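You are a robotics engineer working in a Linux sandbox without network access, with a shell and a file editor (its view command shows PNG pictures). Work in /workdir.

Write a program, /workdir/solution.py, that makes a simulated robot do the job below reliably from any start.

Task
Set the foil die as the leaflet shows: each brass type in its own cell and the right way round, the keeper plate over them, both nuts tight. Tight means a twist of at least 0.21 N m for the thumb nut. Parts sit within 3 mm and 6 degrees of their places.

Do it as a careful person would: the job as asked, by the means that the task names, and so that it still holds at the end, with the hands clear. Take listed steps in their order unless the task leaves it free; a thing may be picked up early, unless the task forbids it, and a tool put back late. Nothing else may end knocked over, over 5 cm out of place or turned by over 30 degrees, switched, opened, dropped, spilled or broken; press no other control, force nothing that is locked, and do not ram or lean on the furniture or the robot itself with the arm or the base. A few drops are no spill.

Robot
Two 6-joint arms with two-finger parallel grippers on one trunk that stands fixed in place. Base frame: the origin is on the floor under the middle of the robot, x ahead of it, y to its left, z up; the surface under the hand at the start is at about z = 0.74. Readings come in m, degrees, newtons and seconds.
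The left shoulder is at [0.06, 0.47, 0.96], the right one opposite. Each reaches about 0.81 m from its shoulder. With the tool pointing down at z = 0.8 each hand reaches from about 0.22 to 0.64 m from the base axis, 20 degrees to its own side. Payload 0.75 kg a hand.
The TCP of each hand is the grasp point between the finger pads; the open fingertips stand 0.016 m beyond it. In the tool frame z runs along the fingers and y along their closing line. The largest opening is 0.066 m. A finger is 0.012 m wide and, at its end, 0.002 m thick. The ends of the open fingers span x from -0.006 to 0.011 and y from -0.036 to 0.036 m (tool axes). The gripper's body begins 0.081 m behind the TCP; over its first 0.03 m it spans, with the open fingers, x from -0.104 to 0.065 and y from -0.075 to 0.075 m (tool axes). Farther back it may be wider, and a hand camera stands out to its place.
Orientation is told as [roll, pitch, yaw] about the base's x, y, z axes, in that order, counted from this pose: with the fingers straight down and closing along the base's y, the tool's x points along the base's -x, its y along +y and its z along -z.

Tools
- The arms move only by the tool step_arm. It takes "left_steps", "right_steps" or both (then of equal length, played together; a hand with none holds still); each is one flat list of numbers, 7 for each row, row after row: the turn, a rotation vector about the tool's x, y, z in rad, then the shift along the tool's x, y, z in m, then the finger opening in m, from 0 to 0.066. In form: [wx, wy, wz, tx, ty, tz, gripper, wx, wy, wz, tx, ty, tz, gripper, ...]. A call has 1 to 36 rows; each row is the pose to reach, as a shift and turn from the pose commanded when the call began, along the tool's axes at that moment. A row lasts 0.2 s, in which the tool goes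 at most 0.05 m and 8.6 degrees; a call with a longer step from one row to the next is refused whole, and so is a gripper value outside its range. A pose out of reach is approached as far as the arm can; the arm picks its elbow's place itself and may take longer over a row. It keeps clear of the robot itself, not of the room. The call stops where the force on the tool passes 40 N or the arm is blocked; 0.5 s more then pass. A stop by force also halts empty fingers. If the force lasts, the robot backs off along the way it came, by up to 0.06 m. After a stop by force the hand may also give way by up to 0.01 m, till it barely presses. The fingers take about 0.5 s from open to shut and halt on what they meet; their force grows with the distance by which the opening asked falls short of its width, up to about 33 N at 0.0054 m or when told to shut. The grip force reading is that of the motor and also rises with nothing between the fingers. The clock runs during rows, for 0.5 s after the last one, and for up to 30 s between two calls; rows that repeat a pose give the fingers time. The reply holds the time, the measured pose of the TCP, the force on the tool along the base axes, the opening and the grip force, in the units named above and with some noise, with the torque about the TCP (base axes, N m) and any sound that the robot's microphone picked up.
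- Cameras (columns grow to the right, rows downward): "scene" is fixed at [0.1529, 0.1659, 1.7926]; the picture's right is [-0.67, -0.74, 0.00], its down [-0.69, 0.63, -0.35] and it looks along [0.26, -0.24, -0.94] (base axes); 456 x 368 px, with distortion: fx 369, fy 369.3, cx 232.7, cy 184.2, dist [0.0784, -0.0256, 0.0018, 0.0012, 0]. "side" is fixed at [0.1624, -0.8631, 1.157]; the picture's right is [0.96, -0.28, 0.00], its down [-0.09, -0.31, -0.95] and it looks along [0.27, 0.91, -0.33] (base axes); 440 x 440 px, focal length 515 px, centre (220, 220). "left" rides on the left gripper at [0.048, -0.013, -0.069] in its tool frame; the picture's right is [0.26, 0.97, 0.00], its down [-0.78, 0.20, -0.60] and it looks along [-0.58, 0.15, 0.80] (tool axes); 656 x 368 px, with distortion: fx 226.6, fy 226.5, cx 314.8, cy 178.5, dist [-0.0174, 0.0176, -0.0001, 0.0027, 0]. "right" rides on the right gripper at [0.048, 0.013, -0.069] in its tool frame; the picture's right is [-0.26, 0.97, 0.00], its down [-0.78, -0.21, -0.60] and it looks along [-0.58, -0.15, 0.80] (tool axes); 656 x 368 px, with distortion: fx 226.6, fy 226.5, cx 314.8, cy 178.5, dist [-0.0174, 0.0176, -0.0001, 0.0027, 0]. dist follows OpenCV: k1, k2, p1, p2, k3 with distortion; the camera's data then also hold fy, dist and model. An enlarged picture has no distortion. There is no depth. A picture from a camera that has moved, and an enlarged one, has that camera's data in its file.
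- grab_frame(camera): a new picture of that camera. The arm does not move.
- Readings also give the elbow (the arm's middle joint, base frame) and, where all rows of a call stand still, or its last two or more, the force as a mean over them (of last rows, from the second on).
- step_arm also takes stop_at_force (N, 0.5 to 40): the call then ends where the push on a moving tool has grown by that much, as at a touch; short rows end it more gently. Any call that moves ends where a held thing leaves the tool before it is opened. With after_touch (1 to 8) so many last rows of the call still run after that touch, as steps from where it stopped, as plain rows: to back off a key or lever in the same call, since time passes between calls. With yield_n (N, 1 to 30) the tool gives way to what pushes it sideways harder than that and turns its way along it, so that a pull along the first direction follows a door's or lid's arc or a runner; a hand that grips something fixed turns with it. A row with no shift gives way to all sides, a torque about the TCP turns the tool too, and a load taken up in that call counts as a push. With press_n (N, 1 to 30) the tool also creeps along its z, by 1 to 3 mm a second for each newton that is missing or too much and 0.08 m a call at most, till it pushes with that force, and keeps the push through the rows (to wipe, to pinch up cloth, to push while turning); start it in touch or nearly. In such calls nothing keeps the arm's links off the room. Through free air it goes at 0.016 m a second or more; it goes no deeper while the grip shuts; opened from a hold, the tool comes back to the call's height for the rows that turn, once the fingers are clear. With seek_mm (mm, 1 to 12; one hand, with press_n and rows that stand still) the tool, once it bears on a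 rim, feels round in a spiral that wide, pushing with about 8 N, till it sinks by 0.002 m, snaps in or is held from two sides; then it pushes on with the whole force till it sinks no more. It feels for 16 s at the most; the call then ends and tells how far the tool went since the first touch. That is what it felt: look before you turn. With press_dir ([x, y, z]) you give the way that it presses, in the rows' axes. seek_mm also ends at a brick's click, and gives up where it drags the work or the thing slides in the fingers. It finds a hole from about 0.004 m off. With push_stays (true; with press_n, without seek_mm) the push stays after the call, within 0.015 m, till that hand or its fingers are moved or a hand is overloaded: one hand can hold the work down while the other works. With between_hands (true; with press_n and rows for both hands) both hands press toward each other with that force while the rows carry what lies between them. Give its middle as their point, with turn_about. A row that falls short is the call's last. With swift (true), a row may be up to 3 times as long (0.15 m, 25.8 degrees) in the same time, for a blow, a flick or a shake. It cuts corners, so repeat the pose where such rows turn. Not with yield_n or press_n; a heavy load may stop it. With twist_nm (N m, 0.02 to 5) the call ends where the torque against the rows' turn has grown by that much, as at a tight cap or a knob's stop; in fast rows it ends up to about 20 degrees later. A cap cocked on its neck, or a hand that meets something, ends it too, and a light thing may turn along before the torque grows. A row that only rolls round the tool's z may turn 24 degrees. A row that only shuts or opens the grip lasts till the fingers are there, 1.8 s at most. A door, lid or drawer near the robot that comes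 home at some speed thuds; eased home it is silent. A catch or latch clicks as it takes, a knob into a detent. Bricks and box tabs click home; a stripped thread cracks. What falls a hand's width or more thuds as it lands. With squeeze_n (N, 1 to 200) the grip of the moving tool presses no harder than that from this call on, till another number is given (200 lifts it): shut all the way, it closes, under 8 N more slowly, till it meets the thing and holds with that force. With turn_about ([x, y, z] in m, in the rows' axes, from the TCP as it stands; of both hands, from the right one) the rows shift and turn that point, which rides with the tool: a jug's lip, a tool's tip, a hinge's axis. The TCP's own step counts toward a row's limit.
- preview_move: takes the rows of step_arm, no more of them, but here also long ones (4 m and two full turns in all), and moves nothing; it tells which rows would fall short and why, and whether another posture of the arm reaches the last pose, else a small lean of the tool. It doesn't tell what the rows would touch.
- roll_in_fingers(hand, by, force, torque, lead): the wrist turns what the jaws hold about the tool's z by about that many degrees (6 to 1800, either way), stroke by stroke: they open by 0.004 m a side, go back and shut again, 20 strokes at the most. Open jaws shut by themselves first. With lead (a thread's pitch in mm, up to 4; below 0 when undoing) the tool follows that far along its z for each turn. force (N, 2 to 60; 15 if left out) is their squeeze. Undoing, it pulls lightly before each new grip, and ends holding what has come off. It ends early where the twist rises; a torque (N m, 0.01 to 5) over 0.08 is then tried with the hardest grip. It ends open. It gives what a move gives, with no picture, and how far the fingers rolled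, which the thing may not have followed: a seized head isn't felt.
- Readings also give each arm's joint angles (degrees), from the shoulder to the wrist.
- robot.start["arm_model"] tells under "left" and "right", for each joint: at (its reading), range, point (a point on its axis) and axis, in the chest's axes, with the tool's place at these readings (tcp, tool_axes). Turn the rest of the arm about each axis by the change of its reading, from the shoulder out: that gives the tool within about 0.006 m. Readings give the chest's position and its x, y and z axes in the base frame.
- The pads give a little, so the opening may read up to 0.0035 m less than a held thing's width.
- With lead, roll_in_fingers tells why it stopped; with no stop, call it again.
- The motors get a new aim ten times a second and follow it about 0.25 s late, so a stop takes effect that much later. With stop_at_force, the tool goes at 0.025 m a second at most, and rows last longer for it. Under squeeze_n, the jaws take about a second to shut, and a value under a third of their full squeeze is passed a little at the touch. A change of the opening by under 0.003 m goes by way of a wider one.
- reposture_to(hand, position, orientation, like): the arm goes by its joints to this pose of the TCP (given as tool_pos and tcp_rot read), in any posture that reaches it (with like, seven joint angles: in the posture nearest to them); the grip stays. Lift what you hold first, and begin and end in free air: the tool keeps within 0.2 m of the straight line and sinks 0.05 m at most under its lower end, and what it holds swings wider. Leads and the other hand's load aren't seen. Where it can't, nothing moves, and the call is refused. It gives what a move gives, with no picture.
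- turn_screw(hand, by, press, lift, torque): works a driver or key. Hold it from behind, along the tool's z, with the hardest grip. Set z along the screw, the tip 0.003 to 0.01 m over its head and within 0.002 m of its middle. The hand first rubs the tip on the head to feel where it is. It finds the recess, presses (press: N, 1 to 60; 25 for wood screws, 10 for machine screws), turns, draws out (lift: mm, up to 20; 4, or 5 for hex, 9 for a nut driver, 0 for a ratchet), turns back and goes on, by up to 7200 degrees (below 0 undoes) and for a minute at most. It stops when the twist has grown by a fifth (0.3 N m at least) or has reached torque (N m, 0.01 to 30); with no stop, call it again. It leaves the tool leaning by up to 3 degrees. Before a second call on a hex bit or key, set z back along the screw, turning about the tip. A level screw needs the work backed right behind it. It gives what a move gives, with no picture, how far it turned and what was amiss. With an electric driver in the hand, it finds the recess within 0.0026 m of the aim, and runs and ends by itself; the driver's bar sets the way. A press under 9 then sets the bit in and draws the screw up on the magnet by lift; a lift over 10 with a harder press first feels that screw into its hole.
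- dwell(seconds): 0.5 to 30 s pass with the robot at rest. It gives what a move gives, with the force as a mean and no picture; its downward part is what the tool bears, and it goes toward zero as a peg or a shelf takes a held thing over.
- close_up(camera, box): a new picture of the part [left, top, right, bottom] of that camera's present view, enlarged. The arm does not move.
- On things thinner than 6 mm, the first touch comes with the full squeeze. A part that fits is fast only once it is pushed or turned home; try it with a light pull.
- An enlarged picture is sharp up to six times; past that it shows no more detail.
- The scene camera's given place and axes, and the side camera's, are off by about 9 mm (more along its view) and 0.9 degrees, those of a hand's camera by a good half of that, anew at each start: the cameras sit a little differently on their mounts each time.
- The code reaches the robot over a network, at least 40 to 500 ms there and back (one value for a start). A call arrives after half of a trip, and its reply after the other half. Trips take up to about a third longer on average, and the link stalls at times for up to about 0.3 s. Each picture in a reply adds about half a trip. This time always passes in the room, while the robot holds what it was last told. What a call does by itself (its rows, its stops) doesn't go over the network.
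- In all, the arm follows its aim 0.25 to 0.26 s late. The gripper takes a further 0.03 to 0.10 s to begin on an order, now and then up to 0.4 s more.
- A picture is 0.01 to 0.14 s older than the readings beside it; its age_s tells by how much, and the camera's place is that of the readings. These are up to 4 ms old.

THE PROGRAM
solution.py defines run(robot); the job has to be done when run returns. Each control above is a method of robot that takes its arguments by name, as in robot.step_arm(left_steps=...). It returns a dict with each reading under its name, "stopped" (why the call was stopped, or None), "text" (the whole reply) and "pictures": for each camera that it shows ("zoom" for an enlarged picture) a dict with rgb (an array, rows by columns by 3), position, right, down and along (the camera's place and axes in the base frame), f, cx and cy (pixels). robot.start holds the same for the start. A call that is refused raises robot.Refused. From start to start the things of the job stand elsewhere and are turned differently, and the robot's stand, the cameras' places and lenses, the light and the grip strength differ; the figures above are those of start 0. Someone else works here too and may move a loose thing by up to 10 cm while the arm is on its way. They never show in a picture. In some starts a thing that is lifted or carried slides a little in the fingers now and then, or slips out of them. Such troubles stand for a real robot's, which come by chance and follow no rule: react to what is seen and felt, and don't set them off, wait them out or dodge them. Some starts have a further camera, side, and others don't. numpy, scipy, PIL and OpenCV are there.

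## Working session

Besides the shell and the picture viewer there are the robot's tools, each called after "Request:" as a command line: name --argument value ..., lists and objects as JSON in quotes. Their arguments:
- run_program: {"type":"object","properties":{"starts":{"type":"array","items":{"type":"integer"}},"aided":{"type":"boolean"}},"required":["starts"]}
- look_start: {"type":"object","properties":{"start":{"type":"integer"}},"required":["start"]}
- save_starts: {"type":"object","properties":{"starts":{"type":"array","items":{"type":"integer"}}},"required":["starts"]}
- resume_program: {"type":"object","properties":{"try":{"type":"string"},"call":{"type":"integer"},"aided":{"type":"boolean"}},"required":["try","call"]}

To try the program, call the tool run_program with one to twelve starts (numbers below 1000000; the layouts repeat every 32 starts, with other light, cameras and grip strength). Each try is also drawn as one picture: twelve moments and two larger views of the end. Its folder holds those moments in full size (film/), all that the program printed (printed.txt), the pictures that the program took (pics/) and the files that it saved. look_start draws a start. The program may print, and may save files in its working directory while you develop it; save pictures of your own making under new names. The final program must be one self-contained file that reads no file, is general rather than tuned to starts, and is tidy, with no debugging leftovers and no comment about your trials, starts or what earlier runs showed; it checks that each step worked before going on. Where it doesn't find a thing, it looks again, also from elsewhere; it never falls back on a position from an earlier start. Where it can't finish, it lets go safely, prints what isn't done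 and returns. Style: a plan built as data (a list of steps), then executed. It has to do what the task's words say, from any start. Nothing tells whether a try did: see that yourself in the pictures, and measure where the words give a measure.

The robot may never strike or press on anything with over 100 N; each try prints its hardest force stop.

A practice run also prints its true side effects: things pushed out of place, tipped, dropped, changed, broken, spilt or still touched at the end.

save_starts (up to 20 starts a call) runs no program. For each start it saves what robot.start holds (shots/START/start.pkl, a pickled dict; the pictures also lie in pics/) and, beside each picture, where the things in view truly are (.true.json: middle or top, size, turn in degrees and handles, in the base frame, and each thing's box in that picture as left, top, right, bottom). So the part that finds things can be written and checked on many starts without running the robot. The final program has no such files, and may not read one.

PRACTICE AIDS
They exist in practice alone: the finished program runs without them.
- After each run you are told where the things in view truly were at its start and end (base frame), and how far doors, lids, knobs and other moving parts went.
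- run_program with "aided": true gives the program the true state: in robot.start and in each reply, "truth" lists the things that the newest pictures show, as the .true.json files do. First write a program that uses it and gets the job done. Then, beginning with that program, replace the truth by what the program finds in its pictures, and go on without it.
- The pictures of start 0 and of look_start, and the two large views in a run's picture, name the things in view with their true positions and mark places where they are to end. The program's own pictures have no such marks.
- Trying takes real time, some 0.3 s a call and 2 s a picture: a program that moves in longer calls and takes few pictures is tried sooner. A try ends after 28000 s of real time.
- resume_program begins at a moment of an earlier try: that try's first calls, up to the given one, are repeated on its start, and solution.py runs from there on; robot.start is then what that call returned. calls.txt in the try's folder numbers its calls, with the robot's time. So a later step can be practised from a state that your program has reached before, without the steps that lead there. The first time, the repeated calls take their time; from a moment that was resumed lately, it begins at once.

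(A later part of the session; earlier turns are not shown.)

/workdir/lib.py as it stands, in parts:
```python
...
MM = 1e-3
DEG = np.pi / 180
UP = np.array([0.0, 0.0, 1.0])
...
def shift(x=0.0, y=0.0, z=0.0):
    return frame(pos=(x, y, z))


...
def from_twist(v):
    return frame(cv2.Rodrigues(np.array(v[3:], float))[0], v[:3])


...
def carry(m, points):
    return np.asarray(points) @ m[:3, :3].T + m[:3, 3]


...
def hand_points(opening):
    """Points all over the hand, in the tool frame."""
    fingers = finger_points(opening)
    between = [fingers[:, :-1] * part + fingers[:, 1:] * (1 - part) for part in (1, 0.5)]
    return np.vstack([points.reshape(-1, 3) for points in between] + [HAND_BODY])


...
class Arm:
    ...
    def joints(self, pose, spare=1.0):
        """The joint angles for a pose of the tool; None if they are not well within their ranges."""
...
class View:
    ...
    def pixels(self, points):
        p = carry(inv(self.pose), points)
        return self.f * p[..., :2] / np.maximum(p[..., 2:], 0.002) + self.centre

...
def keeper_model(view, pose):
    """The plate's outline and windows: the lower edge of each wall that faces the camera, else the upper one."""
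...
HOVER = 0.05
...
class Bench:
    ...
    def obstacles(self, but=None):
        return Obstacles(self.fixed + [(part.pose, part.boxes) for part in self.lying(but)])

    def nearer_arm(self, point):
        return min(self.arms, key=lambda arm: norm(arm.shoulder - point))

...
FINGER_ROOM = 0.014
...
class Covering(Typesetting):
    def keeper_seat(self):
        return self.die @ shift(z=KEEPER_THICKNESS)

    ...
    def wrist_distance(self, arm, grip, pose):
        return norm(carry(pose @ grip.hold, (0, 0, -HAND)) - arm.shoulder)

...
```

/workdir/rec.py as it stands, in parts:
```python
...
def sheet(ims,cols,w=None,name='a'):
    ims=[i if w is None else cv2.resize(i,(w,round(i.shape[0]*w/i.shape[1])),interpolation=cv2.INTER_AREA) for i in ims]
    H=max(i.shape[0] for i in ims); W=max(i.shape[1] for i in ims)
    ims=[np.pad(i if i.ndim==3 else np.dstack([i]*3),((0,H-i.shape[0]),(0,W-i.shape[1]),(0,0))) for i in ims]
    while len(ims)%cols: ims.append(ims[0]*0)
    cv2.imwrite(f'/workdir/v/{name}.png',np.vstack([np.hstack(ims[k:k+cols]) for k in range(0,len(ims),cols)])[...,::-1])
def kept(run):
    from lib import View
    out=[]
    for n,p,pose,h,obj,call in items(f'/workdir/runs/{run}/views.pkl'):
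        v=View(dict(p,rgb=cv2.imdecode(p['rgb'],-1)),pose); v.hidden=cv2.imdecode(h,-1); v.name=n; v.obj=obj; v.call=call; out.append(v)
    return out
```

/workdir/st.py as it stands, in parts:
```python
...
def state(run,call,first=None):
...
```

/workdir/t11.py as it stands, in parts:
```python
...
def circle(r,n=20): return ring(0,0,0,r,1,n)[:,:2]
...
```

```bash
cd /workdir && for s in 98 99 100 101; do echo "=== $s"; awk '/check the types/{p=1} p' runs/032_start$s/log.txt | grep -v '^spot' | head -70 | cut -c1-220; done
```

```text
=== 98
== call 388 ('check the types', 0) t 984.3 real 617
check [0.89 0.95 0.96 0.96 0.94 0.98 0.96 0.95 0.96 0.95 0.96 0.94 0.97] [1 1 1 1 1 1 1 0 1 1 1 1 1] [0.42 0.67 0.42 0.42 0.   0.43 0.67 0.42 0.6  0.3  0.67 0.42 0.3 ] [0. 0.]
check [0.88 0.92 0.92 0.95 0.93 0.97 0.96 0.2  0.9  0.93 0.95 0.94 0.97] [1 1 1 1 1 1 0 0 1 1 1 1 1] [0.67 0.43 0.67 0.67 0.01 0.43 0.6  0.29 0.42 0.3  0.61 0.6  0.6 ] [0.3 0.6]
check [0.92 0.91 0.93 0.93 0.91 0.96 0.49 0.37 0.93 0.93 0.94 0.93 0.96] [1 1 1 1 1 1 0 0 1 1 1 1 1] [0.59 0.67 0.59 0.42 0.01 0.3  0.01 0.41 0.01 0.66 0.31 0.84 0.3 ] [0.61 0.31]
== call 395 ('lay the keeper', 0) t 1006.8 real 634
inspect keeper [637, 640, 636, 639, 640, 151] [0.72 0.66 0.75] [165.8  31.3  -3.8  -0.1   0.3   6. ]
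KEEPER left lean 18 inf
search nut [578.72 281.17 740.29] score 100 tilt 0 [577.29 281.17 740.  ]
MOVE nut left lean 10 0.028 [0.58 0.28 0.74] 0 (array([0.3, 0. ]), -60, 0)
refind nut 0.93 [-0.1  1.4  0.1 -0.  -0.  -0. ]
at grip [-0.4 -0.5  1.1 -0.   0.1  0. ]
gripped 0.0264 22.1
hold nut 0.85 49 0.78 [ 0.1 -0.5  0.6 -0.1  0.1  0. ] 0.0264
put [ 3.2 -0.3  1.2  0.1 -0.5  0.1]
refind keeper 1.33 [ 0.2  0.2 -0.2  0.1 -0.1  0. ]
draw lean 36.0 pull 0.024137253650224188 0.045 0.042
hooked [-27.1  33.   -5.4  52.8 135.1 -17.2] [4.6, -3.0, -2.3]
drawn [-56.1  82.8  -0.5  50.9 135.2 -17.1] [10.4, -8.6, -1.4]
inspect keeper [517, 517, 131, 521, 518, 173] [0.6  0.66 0.54] [138.3  67.9  -4.4  -0.    0.1   4.2]
KEEPER left lean 45 1.5923336673105188
refind keeper 1.53 [-0.3  1.3  0.2 -0.2  0.2 -0.4]
at grip [ 0.3 -0.4 -0.1 -0.1 -0.  -0.2]
gripped 0.0316 21.9
slid [ 1.  -1.5  0.6 -0.3 -0.4  0.2] [121.9  85.2  -4.2  -0.3   0.2   0. ] [12.4, -11.9, -6.2]
trial lift 0.566 12.01341249956922
hold keeper 1.19 128 0.59 [ 0.4 -0.7  0.9  0.1  0.1  0.4] 0.0316
  holes [ 1.07  0.05 -5.32] [2.4  0.29 5.55]
  holes [ -0.11  -0.16 -12.27] [ -0.66  -0.16 -13.21]
release 0.004 [ 0.5 -0.1  4.5  0.3 -0.2 -0.3]
inspect keeper [108, 139, 157, 71, 154, 84] [0.2  0.14 0.3 ] [23.6 -8.7  9.9 -0.4 -5.1 -0.1]
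TROUBLE lay the keeper the keeper is not where it was
== call 462 ('lay the keeper', 1) t 1218.0 real 798
find keeper 98 0.3 [521.7 -15.8 761.1  -1.3   1.3  -0.5]
find keeper 10 0.03 [650.7  18.6 757.   -0.3   0.2   3.5]
find keeper 14 0.04 [651.1  25.7 757.9   0.7  -0.4   4.6]
find keeper 63 0.2 [524.7 -18.4 754.1  -1.7   2.7  -1.3]
find keeper 10 0.04 [642.   30.7 757.2  -0.    0.1   4. ]
find keeper 0 0.0 [ 166.4 -177.6  757.5    0.     0.   -20. ]
find keeper 79 0.25 [526.6 -14.8 753.8   1.6   7.    0.4]
find keeper 11 0.03 [637.4  13.4 760.2   0.9   0.2   6.1]
find keeper 12 0.04 [640.2  11.  760.2   0.1   0.5   4. ]
TROUBLE lay the keeper the keeper is not found
== call 493 ('lay the keeper', 2) t 1248.0 real 841
find keeper 97 0.3 [521.8 -15.8 761.   -1.1   1.6  -0.5]
find keeper 8 0.02 [650.7  20.8 758.4  -0.7  -1.4   3.8]
find keeper 12 0.04 [651.4  22.1 759.   -0.1   0.3   4.5]
find keeper 48 0.15 [514.6 -16.7 758.7  -0.7   0.3  -0.3]
find keeper 12 0.04 [639.   31.2 759.8   0.8  -2.7   6. ]
find keeper 13 0.04 [636.1  31.3 758.    0.8  -1.5   3.7]
find keeper 80 0.25 [526.6 -14.7 754.1   1.6   7.    0.4]
find keeper 38 0.86 [308.8  94.9 756.8   0.1   0.   23.6]
inspect keeper [6, 11, 19, 0, 11, 16] [0.   0.   0.04] [-202.9   81.3   18.1   -1.8    0.7   19.8]
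TROUBLE lay the keeper the keeper is not where it was
== call 528 ('lay the keeper', 3) t 1300.2 real 887
find keeper 0 0.0 [284.9 104.3 757.5   0.    0.    0. ]
find keeper 22 0.07 [165.7 220.2 756.9  -0.2  -0.1   0.1]
find keeper 38 0.12 [130.2 -81.6 757.9   0.1  -0.1  -0.5]
find keeper 0 0.0 [243.2  30.9 757.5   0.    0.  -20. ]
find keeper 25 0.48 [306.6 -93.1 757.3  -0.7   0.3 -24.3]
inspect keeper [10, 9, 12, 15, 19, 12] [0.   0.   0.03] [-221.8  -95.4    7.2    1.1   -6.7  -27.6]
TROUBLE lay the keeper the keeper is not where it was
== call 556 ('lay the keeper', 4) t 1344.7 real 925
find keeper 0 0.0 [ 282.6 -108.9  757.5    0.     0.     0. ]
find keeper 24 0.07 [164.2 -84.9 754.5   0.   -1.7   0.3]
find keeper 41 0.13 [132.1 107.9 758.3   0.2  -0.1  -0.5]
find keeper 30 0.77 [ 294.6 -118.2  757.9   -0.5   -0.   -24.3]
inspect keeper [0, 7, 5, 8, 13, 13] [0.   0.   0.02] [-225.6  -93.3    3.4   -0.8   -7.2  -27.5]
TROUBLE lay the keeper the keeper is not where it was
== call 582 ('lay the keeper', 5) t 1391.2 real 958
find keeper 0 0.0 [ 282.5 -108.6  757.5    0.     0.     0. ]
=== 99
== call 416 ('check the types', 0) t 954.4 real 634
check [0.92 0.96 0.95 0.96 0.93 0.97 0.94 0.93 0.97 0.95 0.96 0.94 0.94] [0 1 1 1 1 1 1 1 1 1 1 1 1] [0.29 0.59 0.66 0.31 0.01 0.95 0.3  0.01 0.29 0.3  0.29 0.3  0.3 ] [-0.6  -0.29]
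check [0.23 0.97 0.96 0.95 0.9  0.93 0.91 0.89 0.96 0.93 0.94 0.89 0.82] [0 0 1 1 1 1 1 1 1 1 1 1 1] [7.43 0.9  0.67 0.67 0.42 0.95 0.   0.3  0.3  0.43 0.3  0.3  0.  ] [-0.59 -0.6 ]
check [0.93 0.92 0.93 0.92 0.9  0.94 0.91 0.88 0.96 0.94 0.94 0.93 0.94] [1 1 1 1 1 1 1 1 1 1 1 1 1] [0.6  0.6  0.41 0.3  0.3  0.94 0.3  0.42 0.3  0.3  0.43 0.3  0.3 ] [ 0.01 -0.3 ]
== call 423 ('lay the keeper', 0) t 975.4 real 653
inspect keeper [427, 419, 355, 161, 221, 108] [0.52 0.46 0.53] [178.9  58.2  -4.1   0.1  -0.    0. ]
KEEPER left lean 18 inf
refind keeper 0.45 [-1.4  0.   1.8  0.3 -0.5 -1.2]
refind keeper 0.54 [ -2.  -14.3   1.8   0.2  -0.3  -1.2]
TROUBLE lay the keeper the keeper is not where it was
== call 434 ('lay the keeper', 1) t 1005.9 real 677
find keeper 217 0.67 [630.9  61.9 757.1   0.9   0.4   0.8]
inspect keeper [516, 523, 150, 304, 517, 58] [0.66 0.45 0.64] [178.6  42.4  -4.   -0.2  -0.   -0. ]
KEEPER left lean 18 inf
refind keeper 1.01 [ 0.5  0.7  0.  -0.1  0.1 -0.2]
draw lean 36.0 pull 4.269423017081854e-05 0.011999716187552637 0.042
hooked [-25.7  33.5  -5.5  43.2 138.2 -13.7] [11.2, -7.9, -2.4]
drawn [-34.6  49.5  -2.6  42.4 138.5 -13.7] [13.0, -10.0, -3.6]
inspect keeper [548, 550, 550, 561, 551, 229] [0.75 0.57 0.61] [174.1  52.7  -3.9  -0.2   0.3  -0.7]
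KEEPER left lean 18 inf
refind keeper 1.11 [-0.   0.2  0.  -0.1 -0.  -0. ]
draw lean 33.0 pull 0.00016386260913974656 0.01199874243374241 0.042
hooked [-26.5  33.7  -5.   43.3 141.4 -12.6] [1.0, -0.5, -1.1]
drawn [-33.8  51.8  -2.8  41.9 141.3 -11.9] [13.5, -9.9, -3.5]
inspect keeper [495, 432, 196, 385, 88, 144] [0.57 0.71 0.57] [170.3  63.5  -6.3   2.3   0.2  -2.8]
KEEPER left lean 18 inf
refind keeper 1.19 [-0.1  0.1 -0.   0.2  0.   0.1]
draw lean 29.999999999999996 pull 0.0005625571507714621 0.011975357886155485 0.042
hooked [-27.3  33.1  -3.1  39.8 144.1 -14.1] [-1.4, 0.1, -1.1]
drawn [-34.9  51.   -3.5  38.6 144.1 -13.3] [13.6, -10.6, -4.7]
inspect keeper [511, 452, 199, 334, 460, 99] [0.59 0.72 0.55] [166.8  73.8  -6.4   2.3   0.1  -3.7]
KEEPER left lean 18 inf
refind keeper 1.33 [ 0.2  0.3  0.1  0.1 -0.1  0. ]
draw lean 27.0 pull 0.0007763316730178641 0.01196395515462231 0.042
hooked [-28.   33.5  -3.6  38.3 147.9 -12.4] [0.2, -0.5, -1.4]
drawn [-35.8  50.   -1.2  37.  147.8 -12. ] [14.9, -10.6, -0.5]
inspect keeper [526, 461, 215, 383, 469, 81] [0.62 0.73 0.61] [165.7  81.4  -6.1   2.3   0.2  -5.5]
KEEPER left lean 18 inf
refind keeper 1.24 [ 0.4 -0.  -0.2  0.1 -0.   0. ]
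draw lean 27.0 pull 0.001147071281155253 0.011934374102349002 0.042
hooked [-26.9  34.   -4.4  35.3 148.3 -11.7] [-1.9, 1.9, -0.1]
drawn [-34.8  50.1  -3.3  33.9 148.1 -11.4] [12.8, -10.0, -3.9]
inspect keeper [539, 465, 192, 390, 473, 114] [0.59 0.71 0.6 ] [163.   90.1  -5.9   2.3   0.3  -5.9]
KEEPER left lean 18 inf
refind keeper 1.31 [ 0.5  0.3 -0.4  0.2 -0.1  0.1]
draw lean 24.0 pull 0.0012215179278217264 0.011926901101215581 0.042
hooked [-28.1  34.5  -1.9  34.9 151.5 -10.6] [-5.5, 4.3, 0.1]
drawn [-34.9  51.7   0.6  33.1 151.4  -9.7] [14.0, -9.4, -4.1]
inspect keeper [519, 423, 249, 352, 455, 113] [0.63 0.73 0.6 ] [161.2  95.8  -5.9   2.3   0.1  -7.5]
TROUBLE lay the keeper the keeper does not come into reach
== call 529 ('lay the keeper', 2) t 1277.3 real 887
inspect keeper [471, 375, 207, 166, 423, 68] [0.51 0.6  0.65] [161.1  95.9  -5.7   2.4   0.2  -7.5]
KEEPER left lean 34 0.6726259592344161
refind keeper 1.58 [ 0.3  0.5 -0.1  0.  -0.  -0.1]
at grip [ 0.2 -0.2  0.8 -0.2  0.1  0.2]
gripped 0.0315 33.0
trial lift 0.561 11.675901199265093
hold keeper 1.24 90 0.62 [-0.2 -0.2  0.6  0.1  0.2 -0. ] 0.0315
  holes [ 1.04  0.54 -5.28] [0.33 0.75 4.77]
  holes [  0.66  -1.23 -11.04] [ -1.11  -1.22 -11.91]
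release 0.001 [-0.3 -0.8  3.3  0.  -0.2 -0.2]
inspect keeper [97, 129, 84, 171, 120, 110] [0.29 0.22 0.28] [ -7.7  11.9 -15.9   0.6   1.    0.3]
TROUBLE lay the keeper the keeper is not where it was
== call 575 ('lay the keeper', 3) t 1382.5 real 966
find keeper 66 0.2 [482.4  16.3 757.6   0.    0.3   1. ]
find keeper 17 0.05 [585.   78.  756.9   1.    2.4  -7.7]
find keeper 18 0.06 [581.3  77.9 755.8   0.2   0.9  -6.5]
find keeper 51 0.16 [482.6  16.9 759.3  -0.6   0.5   1. ]
find keeper 30 0.09 [582.1  78.4 757.9   0.6   3.4  -5.7]
find keeper 24 0.08 [581.1  78.6 759.3   0.2   3.1  -6.1]
=== 100
== call 378 ('check the types', 0) t 967.1 real 640
check [0.95 0.96 0.97 0.97 0.96 0.98 0.66 0.   0.97 0.96 0.97 0.96 0.98] [1 1 1 1 1 1 0 0 1 1 1 1 1] [0.29 0.33 0.01 0.3  0.6  0.67 1.06 6.79 0.67 0.94 0.38 0.01 0.6 ] [-1.21 -0.88]
check [0.93 0.95 0.95 0.96 0.95 0.97 0.94 0.55 0.95 0.94 0.95 0.95 0.97] [1 1 1 1 1 1 1 0 1 1 1 1 1] [0.43 0.69 0.31 0.43 0.6  0.67 0.85 0.42 0.42 0.67 0.4  0.01 0.6 ] [-0.01 -0.89]
check [0.88 0.94 0.93 0.96 0.94 0.97 0.96 0.09 0.9  0.95 0.96 0.95 0.97] [1 1 1 1 1 1 0 0 1 1 1 1 1] [0.3  0.42 0.   0.3  0.9  0.9  1.08 2.15 0.44 0.6  0.02 0.3  0.3 ] [-0.9   0.01]
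== call 384 ('lay the keeper', 0) t 983.3 real 655
inspect keeper [378, 379, 377, 374, 378, 131] [0.57 0.74 0.72] [148.1  22.7  -3.7  -0.1   0.   -7. ]
KEEPER left lean 18 inf
refind keeper 1.36 [-0.3  0.  -0.9  0.   0.   0.1]
draw lean 29.999999999999996 pull 0.008233643885636868 0.015106490472008497 0.042
hooked [-27.5 -34.9  -6.8 -58.7 140.   15.6] [-2.9, -3.5, -1.5]
drawn [-42.2 -54.6  -1.9 -58.  139.2  16. ] [12.8, 11.0, -4.5]
inspect keeper [466, 462, 346, 226, 456, 167] [0.53 0.65 0.7 ] [137.9  11.8  -3.7  -0.1  -0.4  -6.7]
KEEPER left lean 18 inf
refind keeper 1.38 [ 0.4 -0.9 -0.9  0.   0.5 -0.1]
draw lean 27.0 pull 0.0 0.01191667645543433 0.042
hooked [-27.5 -34.3  -6.2 -59.3 142.7  14.2] [-1.2, -1.6, -0.6]
drawn [-35.  -49.8  -3.  -58.3 142.2  14.6] [12.4, 11.9, -4.8]
inspect keeper [512, 510, 368, 242, 500, 163] [0.52 0.64 0.69] [134.7   3.3  -3.6  -0.1  -0.   -5.8]
KEEPER left lean 18 inf
refind keeper 1.38 [ 0.3 -0.4 -0.8  0.1  0.1 -0. ]
draw lean 24.0 pull 0.0 0.01193863809911417 0.042
hooked [-26.4 -33.7  -6.2 -58.8 145.7  12.4] [6.2, 4.4, -1.4]
drawn [-34.9 -50.9  -3.  -57.7 145.6  12.4] [13.1, 13.1, -3.6]
inspect keeper [452, 483, 382, 226, 494, 129] [0.47 0.63 0.67] [131.1  -5.7  -3.8  -0.   -0.1  -4.8]
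KEEPER right lean 38 1.0086664380321981
refind keeper 1.64 [ 0.5 -0.1  0.1 -0.   0.1 -0.2]
needs another grip
KEEPER right lean 45 1.0705373923617518
refind keeper 1.72 [-0.6  0.7 -0.  -0.   0.1 -0. ]
at grip [-1.3  0.2 -0.4 -0.   0.1 -0. ]
gripped 0.0316 24.0
slid [ 0.6 -0.2  1.3 -0.2 -0.2  0.1] [131.   -5.1  -3.7  -0.1   0.1   0. ] [8.7, 10.1, -5.9]
trial lift 0.559 12.095396529626212
hold keeper 1.11 104 0.55 [ 0.3  0.5 -0.1  0.1 -0.   0.1] 0.0316
  holes [ 0.54  0.33 -3.81] [-0.43  0.05  7.87]
  holes [ 0.57  1.66 -9.77] [ -1.7    1.65 -10.15]
release 0.004 [-1.1  1.4  4.7  0.  -0.   0.3]
inspect keeper [144, 122, 123, 204, 153, 102] [0.15 0.35 0.25] [ 14.3 -22.3 -11.7   0.3   2.3  -0. ]
TROUBLE lay the keeper the keeper is not where it was
== call 454 ('lay the keeper', 1) t 1204.3 real 842
find keeper 55 0.17 [494.  -33.2 757.9   0.6  -0.8  -0.5]
find keeper 24 0.07 [607.4 -30.4 757.7   0.5   1.7  -7. ]
find keeper 8 0.02 [603.9 -29.  756.8   0.1  -0.2  -9.2]
find keeper 44 0.2 [493.4 -27.6 759.2   0.2  -0.2  -0.6]
find keeper 11 0.04 [598.9 -17.2 758.5  -1.6  -0.8  -9.5]
find keeper 10 0.03 [598.8 -20.3 757.7  -0.6  -0.4  -9. ]
find keeper 55 0.18 [482.9 -57.4 762.   -0.   -0.3  -0.8]
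find keeper 13 0.04 [598.2 -40.2 759.3   0.5  -0.9  -5.5]
find keeper 16 0.05 [595.4 -43.  758.6   0.1   0.   -8.1]
TROUBLE lay the keeper the keeper is not found
== call 483 ('lay the keeper', 2) t 1232.4 real 873
find keeper 53 0.16 [493.9 -33.3 758.2   0.5  -0.7  -0.5]
find keeper 6 0.02 [609.2 -29.8 759.7  -0.4  -0.6 -11.1]
find keeper 8 0.02 [602.9 -27.8 758.4   0.4  -0.   -4.9]
find keeper 44 0.2 [493.7 -28.  758.4  -0.1   0.   -0.7]
find keeper 15 0.05 [603.7 -17.2 758.1   0.6   0.9 -10.4]
find keeper 15 0.05 [603.2 -16.6 759.2   0.9  -0.5 -10.5]
find keeper 55 0.18 [483.2 -57.1 759.1   1.1  -0.3  -0.7]
find keeper 15 0.05 [595.2 -41.9 759.    0.   -2.6  -6.8]
find keeper 15 0.05 [594.5 -39.8 760.1  -0.9  -2.8  -7.4]
TROUBLE lay the keeper the keeper is not found
== call 511 ('lay the keeper', 3) t 1256.4 real 900
find keeper 82 0.25 [493.  -57.2 761.1  -0.4   0.3  -0.8]
find keeper 11 0.03 [606.8 -29.3 758.8  -0.1   0.9  -7.2]
find keeper 8 0.02 [602.8 -32.9 757.4   0.4   0.1  -5. ]
find keeper 45 0.21 [493.7 -27.5 758.5   0.3  -0.2  -0.6]
find keeper 15 0.05 [597.9 -18.7 758.2   0.6  -0.9  -5.6]
find keeper 11 0.04 [599.5 -17.9 757.3  -0.3  -0.5  -8.8]
find keeper 54 0.18 [483.5 -57.2 759.2   1.1  -0.1  -0.7]
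find keeper 13 0.04 [597.5 -39.8 756.1  -0.2  -0.5  -8.3]
=== 101
== call 376 ('check the types', 0) t 962.4 real 614
check [0.93 0.95 0.96 0.97 0.95 0.97 0.96 0.4  0.95 0.95 0.96 0.94 0.97] [1 1 1 1 1 1 1 0 1 1 1 1 1] [0.42 0.29 0.01 0.01 0.68 0.42 0.66 0.59 0.6  0.67 0.43 0.42 0.01] [-0.31 -0.3 ]
check [0.85 0.93 0.92 0.95 0.92 0.96 0.97 0.17 0.86 0.93 0.94 0.94 0.97] [1 1 1 1 1 1 0 0 1 1 1 1 1] [0.66 0.42 0.3  0.01 0.68 0.3  0.67 1.07 0.3  0.67 0.3  0.42 0.01] [0.3 0. ]
check [0.91 0.91 0.93 0.93 0.92 0.96 0.93 0.92 0.91 0.91 0.93 0.91 0.95] [1 1 1 1 1 1 1 1 1 1 1 1 1] [0.6  0.3  0.3  0.01 0.66 0.42 0.67 0.67 0.42 0.67 0.4  0.01 0.01] [0.31 0.59]
== call 383 ('lay the keeper', 0) t 985.0 real 632
inspect keeper [561, 564, 104, 559, 565, 411] [0.6  0.66 0.58] [168.9 -30.9  -3.9   0.    0.1   8.8]
KEEPER left lean 18 inf
refind keeper 1.03 [-0.1  0.2 -0.  -0.1  0.1 -0.1]
draw lean 39.0 pull 0.01398827959833288 0.0120135202743033 0.03692958581244029
hooked [-27.  -30.   -5.4 -33.3 137.5  11.7] [4.9, 3.8, -2.5]
drawn [-46.7 -47.   -1.5 -32.2 136.8  12. ] [14.8, 12.1, -5.1]
inspect keeper [508, 509, 499, 513, 400, 109] [0.53 0.63 0.7 ] [156.6 -43.6  -4.2   0.    0.1   8.6]
KEEPER left lean 18 inf
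refind keeper 1.23 [ 0.1 -0.7  0.1  0.1 -0.   0.1]
draw lean 29.999999999999996 pull 0.001818405089789991 0.011861370578791889 0.042
hooked [-26.3 -34.3  -6.6 -34.4 146.3   8.9] [12.4, 8.8, -3.1]
drawn [-35.9 -50.6  -3.  -33.8 146.2   8.6] [16.3, 12.4, -4.6]
inspect keeper [528, 529, 126, 345, 432, 83] [0.5  0.67 0.68] [153.3 -53.   -4.4   0.1   0.    9.2]
KEEPER right lean 42 1.1615753659472843
refind keeper 1.54 [-0.4 -0.7  0.4  0.1  0.1  0.2]
at grip [-0.6 -0.9 -0.   0.1  0.3 -0.4]
gripped 0.0315 28.1
slid [-0.3  0.9 -0.1 -0.  -0.1 -0. ] [133.  -75.8  -3.9   0.2   0.2  -0. ] [16.2, 15.2, -8.7]
trial lift 0.567 12.726437942786273
hold keeper 1.12 117 0.56 [-0.6  0.2  0.3 -0.2  0.1 -0.3] 0.0315
  holes [ 0.08  0.05 -4.61] [-0.05 -0.2   6.38]
  holes [  0.17   0.56 -11.8 ] [ -0.74   0.56 -11.93]
release 0.002 [-0.5  1.1  2.5 -0.   0.2  0.1]
inspect keeper [72, 95, 61, 119, 80, 69] [0.08 0.16 0.21] [-21.3 -19.5   2.3   5.3  -0.7   4.9]
TROUBLE lay the keeper the keeper is not where it was
== call 438 ('lay the keeper', 1) t 1163.0 real 775
find keeper 78 0.24 [516.2  -7.9 759.6  -0.3  -0.8  -1.3]
find keeper 10 0.03 [645.3 -26.  757.7  -0.5  -1.3   7.8]
find keeper 13 0.04 [642.6 -26.  758.5  -0.4  -2.7   8.1]
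find keeper 67 0.29 [515.8  -7.  760.7  -0.3   0.4  -1.3]
find keeper 66 0.29 [516.9  -7.6 758.7  -0.8   1.5  -1.6]
find keeper 0 0.0 [ 165.6 -170.8  757.5    0.     0.   -18.3]
find keeper 76 0.24 [521.3  -5.3 752.2   2.4   6.4   0. ]
find keeper 16 0.05 [637.3 -45.3 760.    0.   -3.    7.7]
find keeper 12 0.04 [636.1 -45.4 757.2   0.3   2.2   8.2]
TROUBLE lay the keeper the keeper is not found
== call 469 ('lay the keeper', 2) t 1192.4 real 816
find keeper 79 0.25 [516.1  -7.9 759.6  -0.2  -0.8  -1.3]
find keeper 11 0.03 [642.2 -26.8 756.7  -0.3  -0.2   7.9]
find keeper 12 0.04 [645.8 -25.  757.3  -0.5  -1.2   5.9]
find keeper 68 0.29 [515.2  -7.  761.2  -0.2   0.2  -1.2]
find keeper 67 0.29 [516.7  -7.7 759.1  -0.7   1.6  -1.5]
find keeper 16 0.06 [634.4 -21.9 757.1   1.   -3.3   5.8]
find keeper 75 0.23 [524.    1.8 746.3   2.2   4.6   0. ]
find keeper 13 0.04 [636.4 -41.5 760.3   0.   -2.9   7.8]
find keeper 12 0.04 [636.5 -42.  760.1  -0.1  -3.    7.7]
TROUBLE lay the keeper the keeper is not found
== call 499 ('lay the keeper', 3) t 1218.5 real 850
find keeper 82 0.25 [516.3  -8.2 758.8  -0.4  -0.5  -1.3]
find keeper 10 0.03 [643.5 -26.  758.3  -0.3  -2.1   8.1]
find keeper 12 0.04 [642.6 -25.9 758.5  -0.3  -2.5   8.1]
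find keeper 69 0.3 [515.5  -7.  760.8  -0.2   0.6  -1.2]
find keeper 68 0.3 [515.4  -6.8 761.1  -0.1   0.4  -1.1]
find keeper 0 0.0 [ 165.6 -170.8  757.5    0.     0.   -18.3]
find keeper 71 0.22 [523.9   3.1 746.6   1.6   4.9  -0.3]
find keeper 12 0.04 [637.  -43.3 760.   -0.1  -3.    7.7]
find keeper 12 0.04 [636.1 -43.  760.7   0.6  -2.7   8.2]
TROUBLE lay the keeper the keeper is not found
== call 529 ('lay the keeper', 4) t 1244.6 real 879
find keeper 80 0.25 [516.3  -8.  759.2  -0.3  -0.8  -1.3]
find keeper 13 0.04 [643.3 -26.4 757.5  -0.6  -3.1   8.1]
find keeper 12 0.04 [642.5 -26.1 757.7   0.2  -2.    8.2]
find keeper 68 0.29 [516.9  -7.8 759.1  -0.8   1.7  -1.5]
find keeper 68 0.29 [515.1  -7.  761.8  -0.1   0.   -1.1]
find keeper 0 0.0 [ 163.7 -170.2  757.5    0.     0.   -18.3]
```

```bash
cd /workdir && cat sv.py rec.py st.py
```

```text
import sys
from lib import *
from rec import *
run=sys.argv[1]; names=sys.argv[2].split(','); cols=int(sys.argv[3]) if len(sys.argv)>3 else 3; w=int(sys.argv[4]) if len(sys.argv)>4 else 500
sel=slice(*[int(x) if x else None for x in sys.argv[5].split(':')]) if len(sys.argv)>5 else slice(None)
V=[v for v in kept(run) if any(v.name.startswith(n) for n in names)][sel]
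ims=[]
for v in V:
    im=cv2.resize(v.rgb,(w,round(v.rgb.shape[0]*w/v.rgb.shape[1])),interpolation=cv2.INTER_AREA)
    im=(255*(im/255.)**.75).astype(np.uint8)
    cv2.putText(im,f'{v.name} {v.call}',(4,16),0,.5,(255,60,60),1); ims.append(im)
sheet(ims,cols)
import pickle,cv2,numpy as np
np.set_printoptions(precision=2,suppress=True,linewidth=220)
def items(path):
    f=open(path,'rb'); out=[]
    while True:
        try: out.append(pickle.load(f))
        except EOFError: return out
def rec(run): return items(f'/workdir/runs/{run}/rec.pkl')
def sheet(ims,cols,w=None,name='a'):
    ims=[i if w is None else cv2.resize(i,(w,round(i.shape[0]*w/i.shape[1])),interpolation=cv2.INTER_AREA) for i in ims]
    H=max(i.shape[0] for i in ims); W=max(i.shape[1] for i in ims)
    ims=[np.pad(i if i.ndim==3 else np.dstack([i]*3),((0,H-i.shape[0]),(0,W-i.shape[1]),(0,0))) for i in ims]
    while len(ims)%cols: ims.append(ims[0]*0)
    cv2.imwrite(f'/workdir/v/{name}.png',np.vstack([np.hstack(ims[k:k+cols]) for k in range(0,len(ims),cols)])[...,::-1])
def kept(run):
    from lib import View
    out=[]
    for n,p,pose,h,obj,call in items(f'/workdir/runs/{run}/views.pkl'):
        v=View(dict(p,rgb=cv2.imdecode(p['rgb'],-1)),pose); v.hidden=cv2.imdecode(h,-1); v.name=n; v.obj=obj; v.call=call; out.append(v)
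    return out
import pickle,lib,numpy as np
from rec import *
class FakeRobot: pass
def state(run,call,first=None):
    r=FakeRobot(); r.start=pickle.load(open(f'/workdir/runs/{first or run}/rec.pkl','rb'))[2]
    class U(pickle.Unpickler):
        def persistent_load(s,p): return r if p=='robot' else getattr(lib,p[4:])
    d,n=U(open(f'/workdir/runs/{run}/state_{call}.pkl','rb')).load()
    j=lib.Job(r); arms=j.arms; j.__dict__.update(d)
    for a,b in zip(arms,j.arms):
        for k,v in a.__dict__.items(): b.__dict__.setdefault(k,v)
    return j
def mmdeg(m): return (lib.to_twist(m)*np.repeat([1000,1/lib.DEG],3)).round(1)
lib.mmdeg=mmdeg; lib.dbg=print; lib.keep=lambda *a:None; lib.note=lambda *a:None
```

```bash
cd /workdir && cat > kv.py <<'EOF'
import sys
from lib import *
from rec import *
ims=[]
for run,a,b in [x.split(':') for x in sys.argv[1:]]:
    V=[v for v in kept(run) if 'keeper' in v.name and int(a)<=v.call<=int(b)]
    for v in V:
        im=(255*(v.rgb/255.)**.7).astype(np.uint8).copy()
        for e,_,_ in keeper_model(v,v.obj):
            for u in v.pixels(carry(v.obj,e[:,:3])): cv2.circle(im,tuple(np.round(u).astype(int).tolist()),1,(255,0,0),-1)
        im=cv2.resize(im,(620,round(im.shape[0]*620/im.shape[1])),interpolation=cv2.INTER_AREA)
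        cv2.putText(im,f'{run[-3:]} {v.name} {v.call}',(4,16),0,.5,(255,60,60),1); ims.append(im)
sheet(ims,3)
EOF
python3 kv.py 032_start98:455:462 032_start99:423:434 032_start101:432:438 032_start99:460:475
```

```text
(no output)
```

View /workdir/v/a.png

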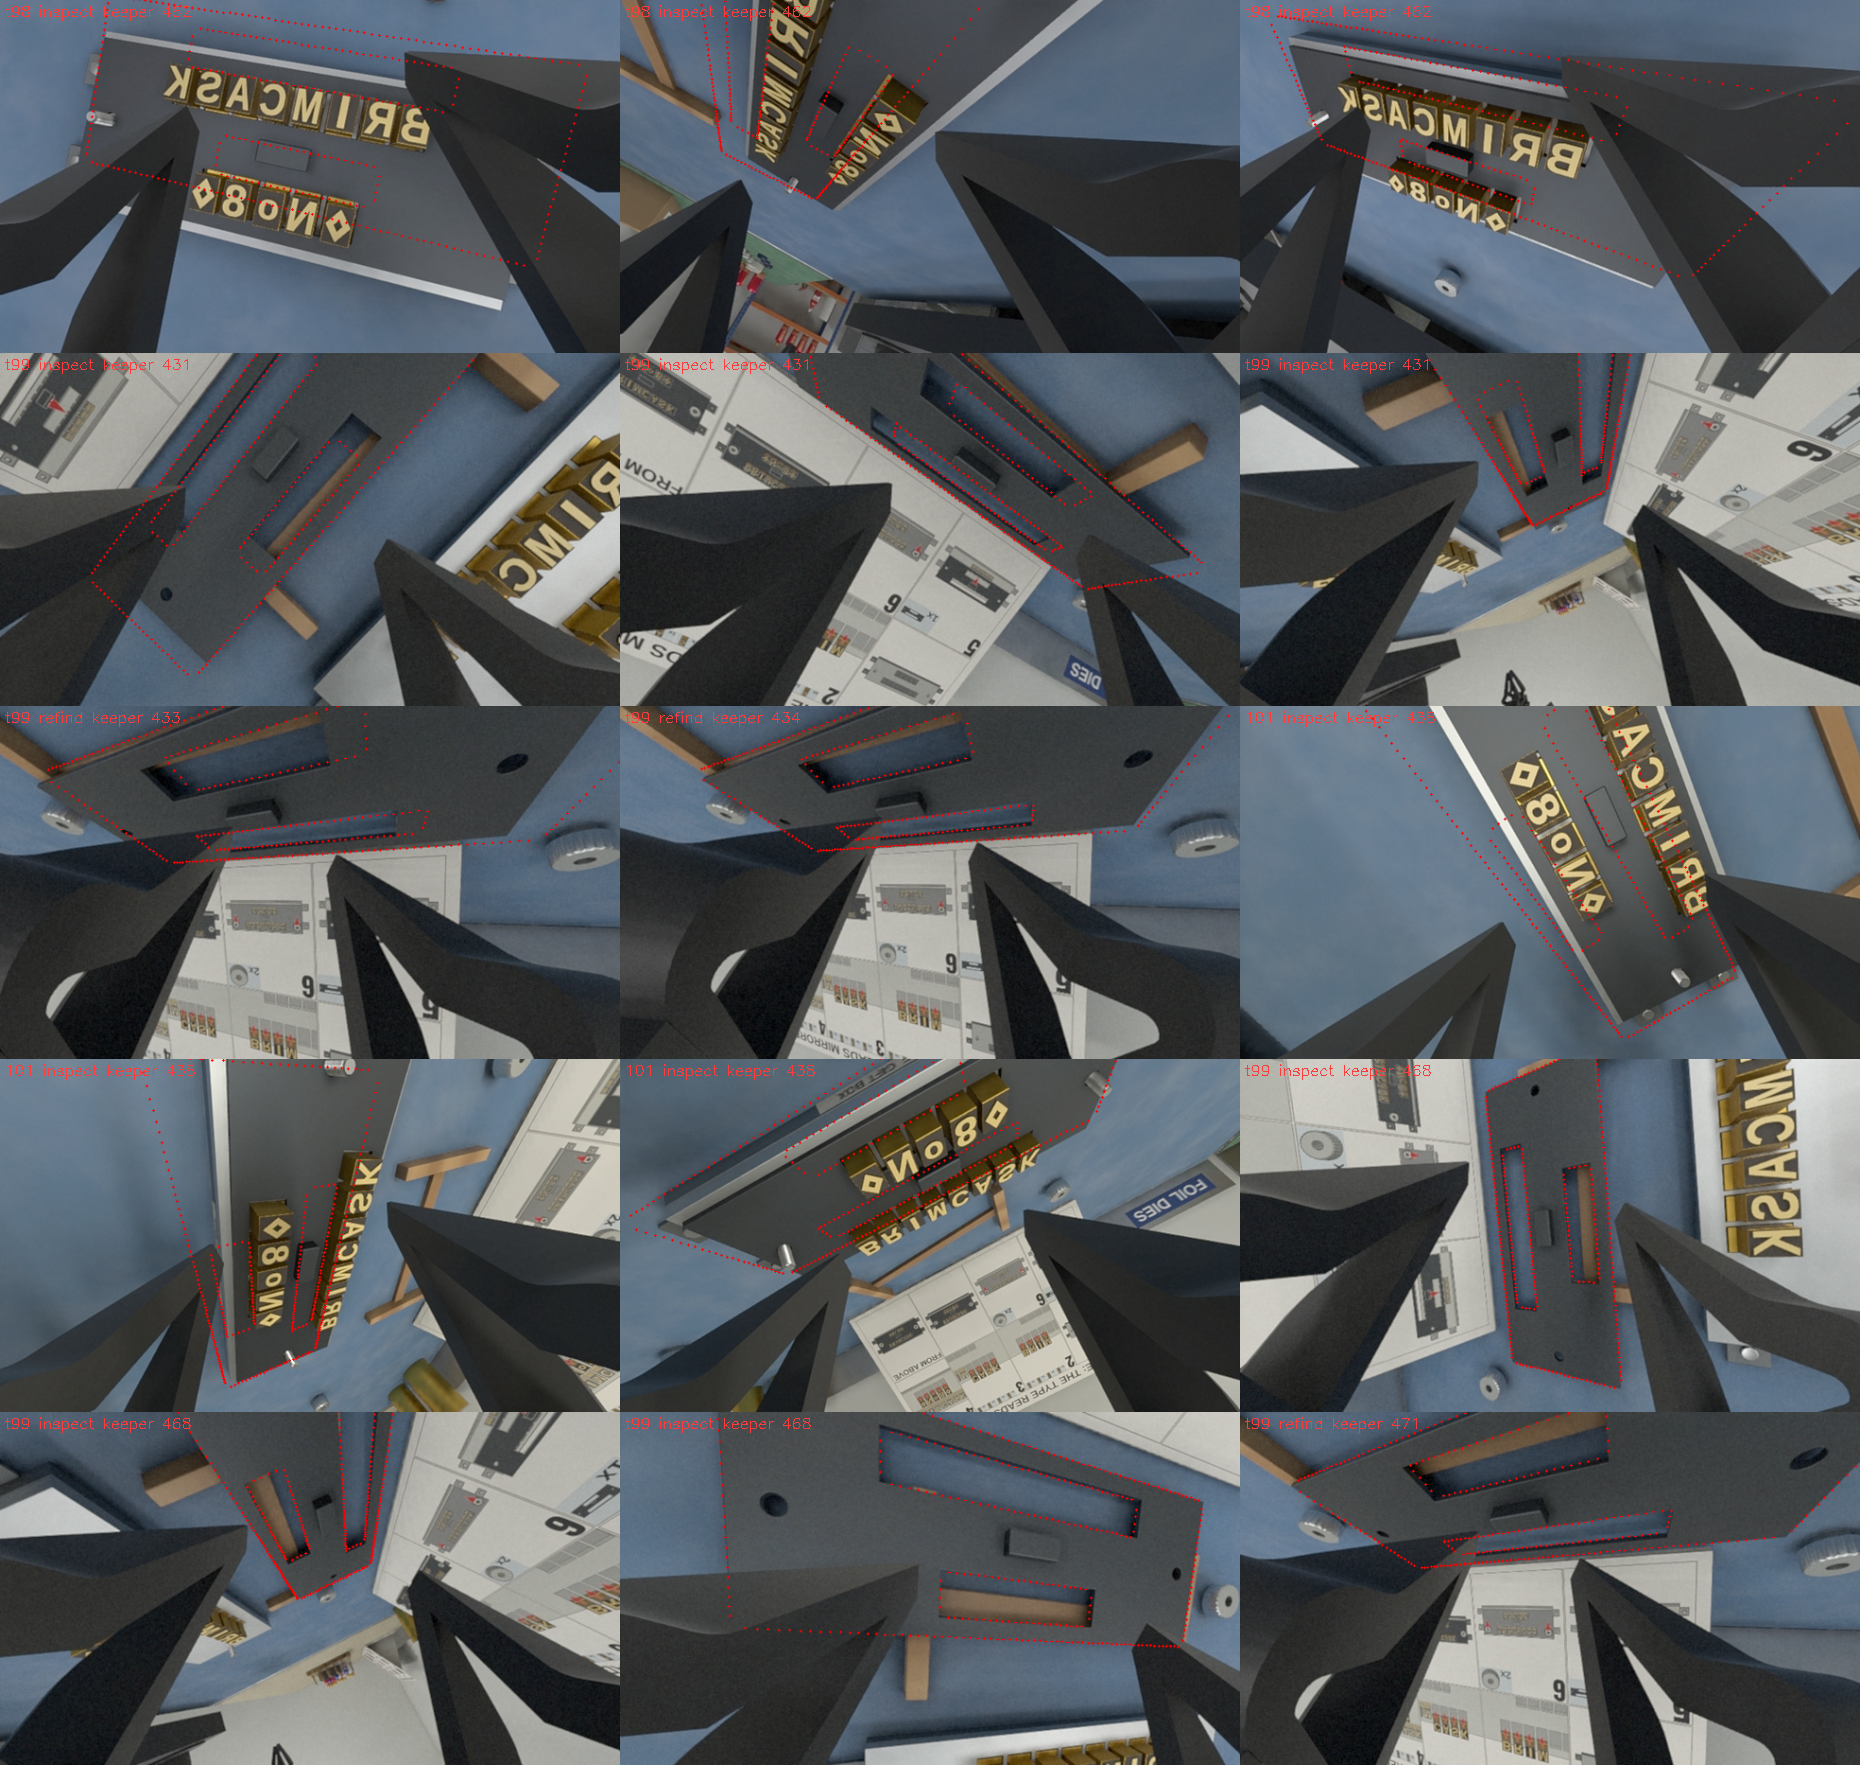

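```bash
cd /workdir && cat > t15.py <<'EOF'
from st import *
from lib import *
def why(j,arm,grip,pose,obst):
    tool=pose@grip.hold
    lean = np.arctan2(-tool[2, 0], -tool[2, 2]) / DEG
    q=arm.joints(tool); q0=arm.joints(tool,0); qh=arm.joints(shift(z=HOVER)@tool)
    hand = carry(tool, hand_points(grip.width + FINGER_ROOM))
    gap = min(obst.gap(hand), obst.gap(hand + 0.015 * UP))
    return f"lean {lean:.0f} wd {j.wrist_distance(arm,grip,pose):.3f} q {None if q0 is None else (q0/DEG).round()} ok {q is not None} hover {qh is not None} gap {gap*1000:.1f}"
for run,call,poses in (('032_start99',434,[[178.6,42.4,-4,-.2,0,0],[170.3,63.5,-6.3,2.3,.2,-2.8],[163,90.1,-5.9,2.3,.3,-5.9]]),('032_start100',384,[[148.1,22.7,-3.7,0,0,-7],[137.9,11.8,-3.7,0,-.4,-6.7],[134.7,3.3,-3.6,0,0,-5.8]]),('032_start101',383,[[156.6,-43.6,-4.2,0,0,8.6]])):
    j=state(run,call); print(run,j.die[:3,3],j.board[:3,3])
    for p in poses:
        pose=j.keeper_seat()@from_twist(np.array(p)*np.repeat([MM,DEG],3))
        j.keeper.pose=pose; arm=j.nearer_arm(pose[:3,3]); print(p,arm.side)
        for g in j.keeper.grips[2:]: print('  ',why(j,arm,g,pose,j.obstacles(j.keeper)))
    for g in j.keeper.grips[2:]: print(' seat ',why(j,arm,g,shift(z=.01)@j.keeper_seat(),j.obstacles(j.keeper)))
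EOF
python3 t15.py
```

```text
032_start99 [0.45 0.02 0.76] [ 0.71 -0.03  0.74]
[178.6, 42.4, -4, -0.2, 0, 0] left
   lean 30 wd 0.622 q None ok False hover False gap 5.1
   lean 34 wd 0.613 q None ok False hover False gap 4.9
   lean 38 wd 0.604 q None ok False hover False gap 4.7
   lean 42 wd 0.596 q None ok False hover False gap 4.5
   lean 45 wd 0.591 q None ok False hover False gap 4.4
[170.3, 63.5, -6.3, 2.3, 0.2, -2.8] left
   lean 30 wd 0.604 q None ok False hover False gap 1.9
   lean 34 wd 0.594 q None ok False hover False gap 1.7
   lean 38 wd 0.585 q None ok False hover False gap 1.5
   lean 42 wd 0.576 q None ok False hover False gap 1.3
   lean 45 wd 0.570 q None ok False hover False gap 1.2
[163, 90.1, -5.9, 2.3, 0.3, -5.9] left
   lean 30 wd 0.578 q None ok False hover False gap 2.3
   lean 34 wd 0.568 q None ok False hover True gap 2.1
   lean 38 wd 0.558 q [ 40.  66.  42. -31.  44.  53.] ok True hover True gap 1.9
   lean 42 wd 0.549 q [ 40.  64.  49. -39.  38.  61.] ok True hover True gap 1.7
   lean 45 wd 0.542 q [ 41.  63.  52. -46.  35.  68.] ok True hover True gap 1.6
 seat  lean 30 wd 0.539 q [ 56.  57.  55. -30.  54.  75.] ok True hover True gap 11.2
 seat  lean 34 wd 0.532 q [ 57.  56.  59. -36.  52.  80.] ok True hover True gap 10.4
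 seat  lean 38 wd 0.526 q [ 59.  55.  62. -43.  50.  86.] ok True hover True gap 9.5
 seat  lean 42 wd 0.521 q [ 60.  55.  64. -49.  49.  93.] ok True hover True gap 8.4
 seat  lean 45 wd 0.518 q [ 60.  55.  66. -54.  48.  97.] ok True hover True gap 7.6
032_start100 [ 0.46 -0.06  0.76] [ 0.71 -0.07  0.74]
[148.1, 22.7, -3.7, 0, 0, -7] right
   lean 30 wd 0.630 q None ok False hover False gap 5.5
   lean 34 wd 0.623 q None ok False hover False gap 5.2
   lean 38 wd 0.616 q None ok False hover False gap 5.0
   lean 42 wd 0.610 q None ok False hover False gap 4.9
   lean 45 wd 0.605 q None ok False hover False gap 4.8
[137.9, 11.8, -3.7, 0, -0.4, -6.7] right
   lean 30 wd 0.614 q None ok False hover False gap 5.4
   lean 34 wd 0.606 q None ok False hover False gap 5.2
   lean 38 wd 0.599 q None ok False hover False gap 5.0
   lean 42 wd 0.593 q None ok False hover False gap 4.8
   lean 45 wd 0.589 q None ok False hover False gap 4.7
[134.7, 3.3, -3.6, 0, 0, -5.8] right
   lean 30 wd 0.605 q None ok False hover False gap 5.6
   lean 34 wd 0.597 q None ok False hover False gap 5.3
   lean 38 wd 0.590 q None ok False hover False gap 5.1
   lean 42 wd 0.584 q None ok False hover True gap 5.0
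   lean 45 wd 0.579 q [ 50.  70.  38. -50.  49.  78.] ok False hover True gap 4.9
 seat  lean 30 wd 0.508 q [ 56.  47.  74. -39.  42.  78.] ok True hover True gap 11.2
 seat  lean 34 wd 0.500 q [ 57.  47.  77. -46.  41.  85.] ok True hover True gap 10.4
 seat  lean 38 wd 0.494 q [ 58.  47.  79. -53.  40.  92.] ok True hover True gap 9.5
 seat  lean 42 wd 0.488 q [ 59.  47.  81. -61.  40. 100.] ok True hover True gap 8.4
 seat  lean 45 wd 0.484 q [ 60.  47.  82. -66.  40. 105.] ok True hover True gap 7.6
032_start101 [ 0.48 -0.01  0.76] [ 0.75 -0.02  0.74]
[156.6, -43.6, -4.2, 0, 0, 8.6] right
   lean 30 wd 0.622 q None ok False hover False gap 5.0
   lean 34 wd 0.612 q None ok False hover False gap 4.7
   lean 38 wd 0.602 q None ok False hover False gap 4.5
   lean 42 wd 0.593 q None ok False hover True gap 4.4
   lean 45 wd 0.587 q [ 44.  69.  39. -40.  40.  60.] ok False hover True gap 4.3
 seat  lean 30 wd 0.563 q [ 57.  57.  54. -31.  56.  73.] ok True hover True gap 11.2
 seat  lean 34 wd 0.556 q [ 58.  56.  58. -37.  53.  78.] ok True hover True gap 10.4
 seat  lean 38 wd 0.549 q [ 59.  56.  61. -44.  51.  84.] ok True hover True gap 9.5
 seat  lean 42 wd 0.544 q [ 60.  55.  63. -50.  50.  91.] ok True hover True gap 8.4
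 seat  lean 45 wd 0.540 q [ 60.  55.  65. -55.  49.  96.] ok True hover True gap 7.6
```

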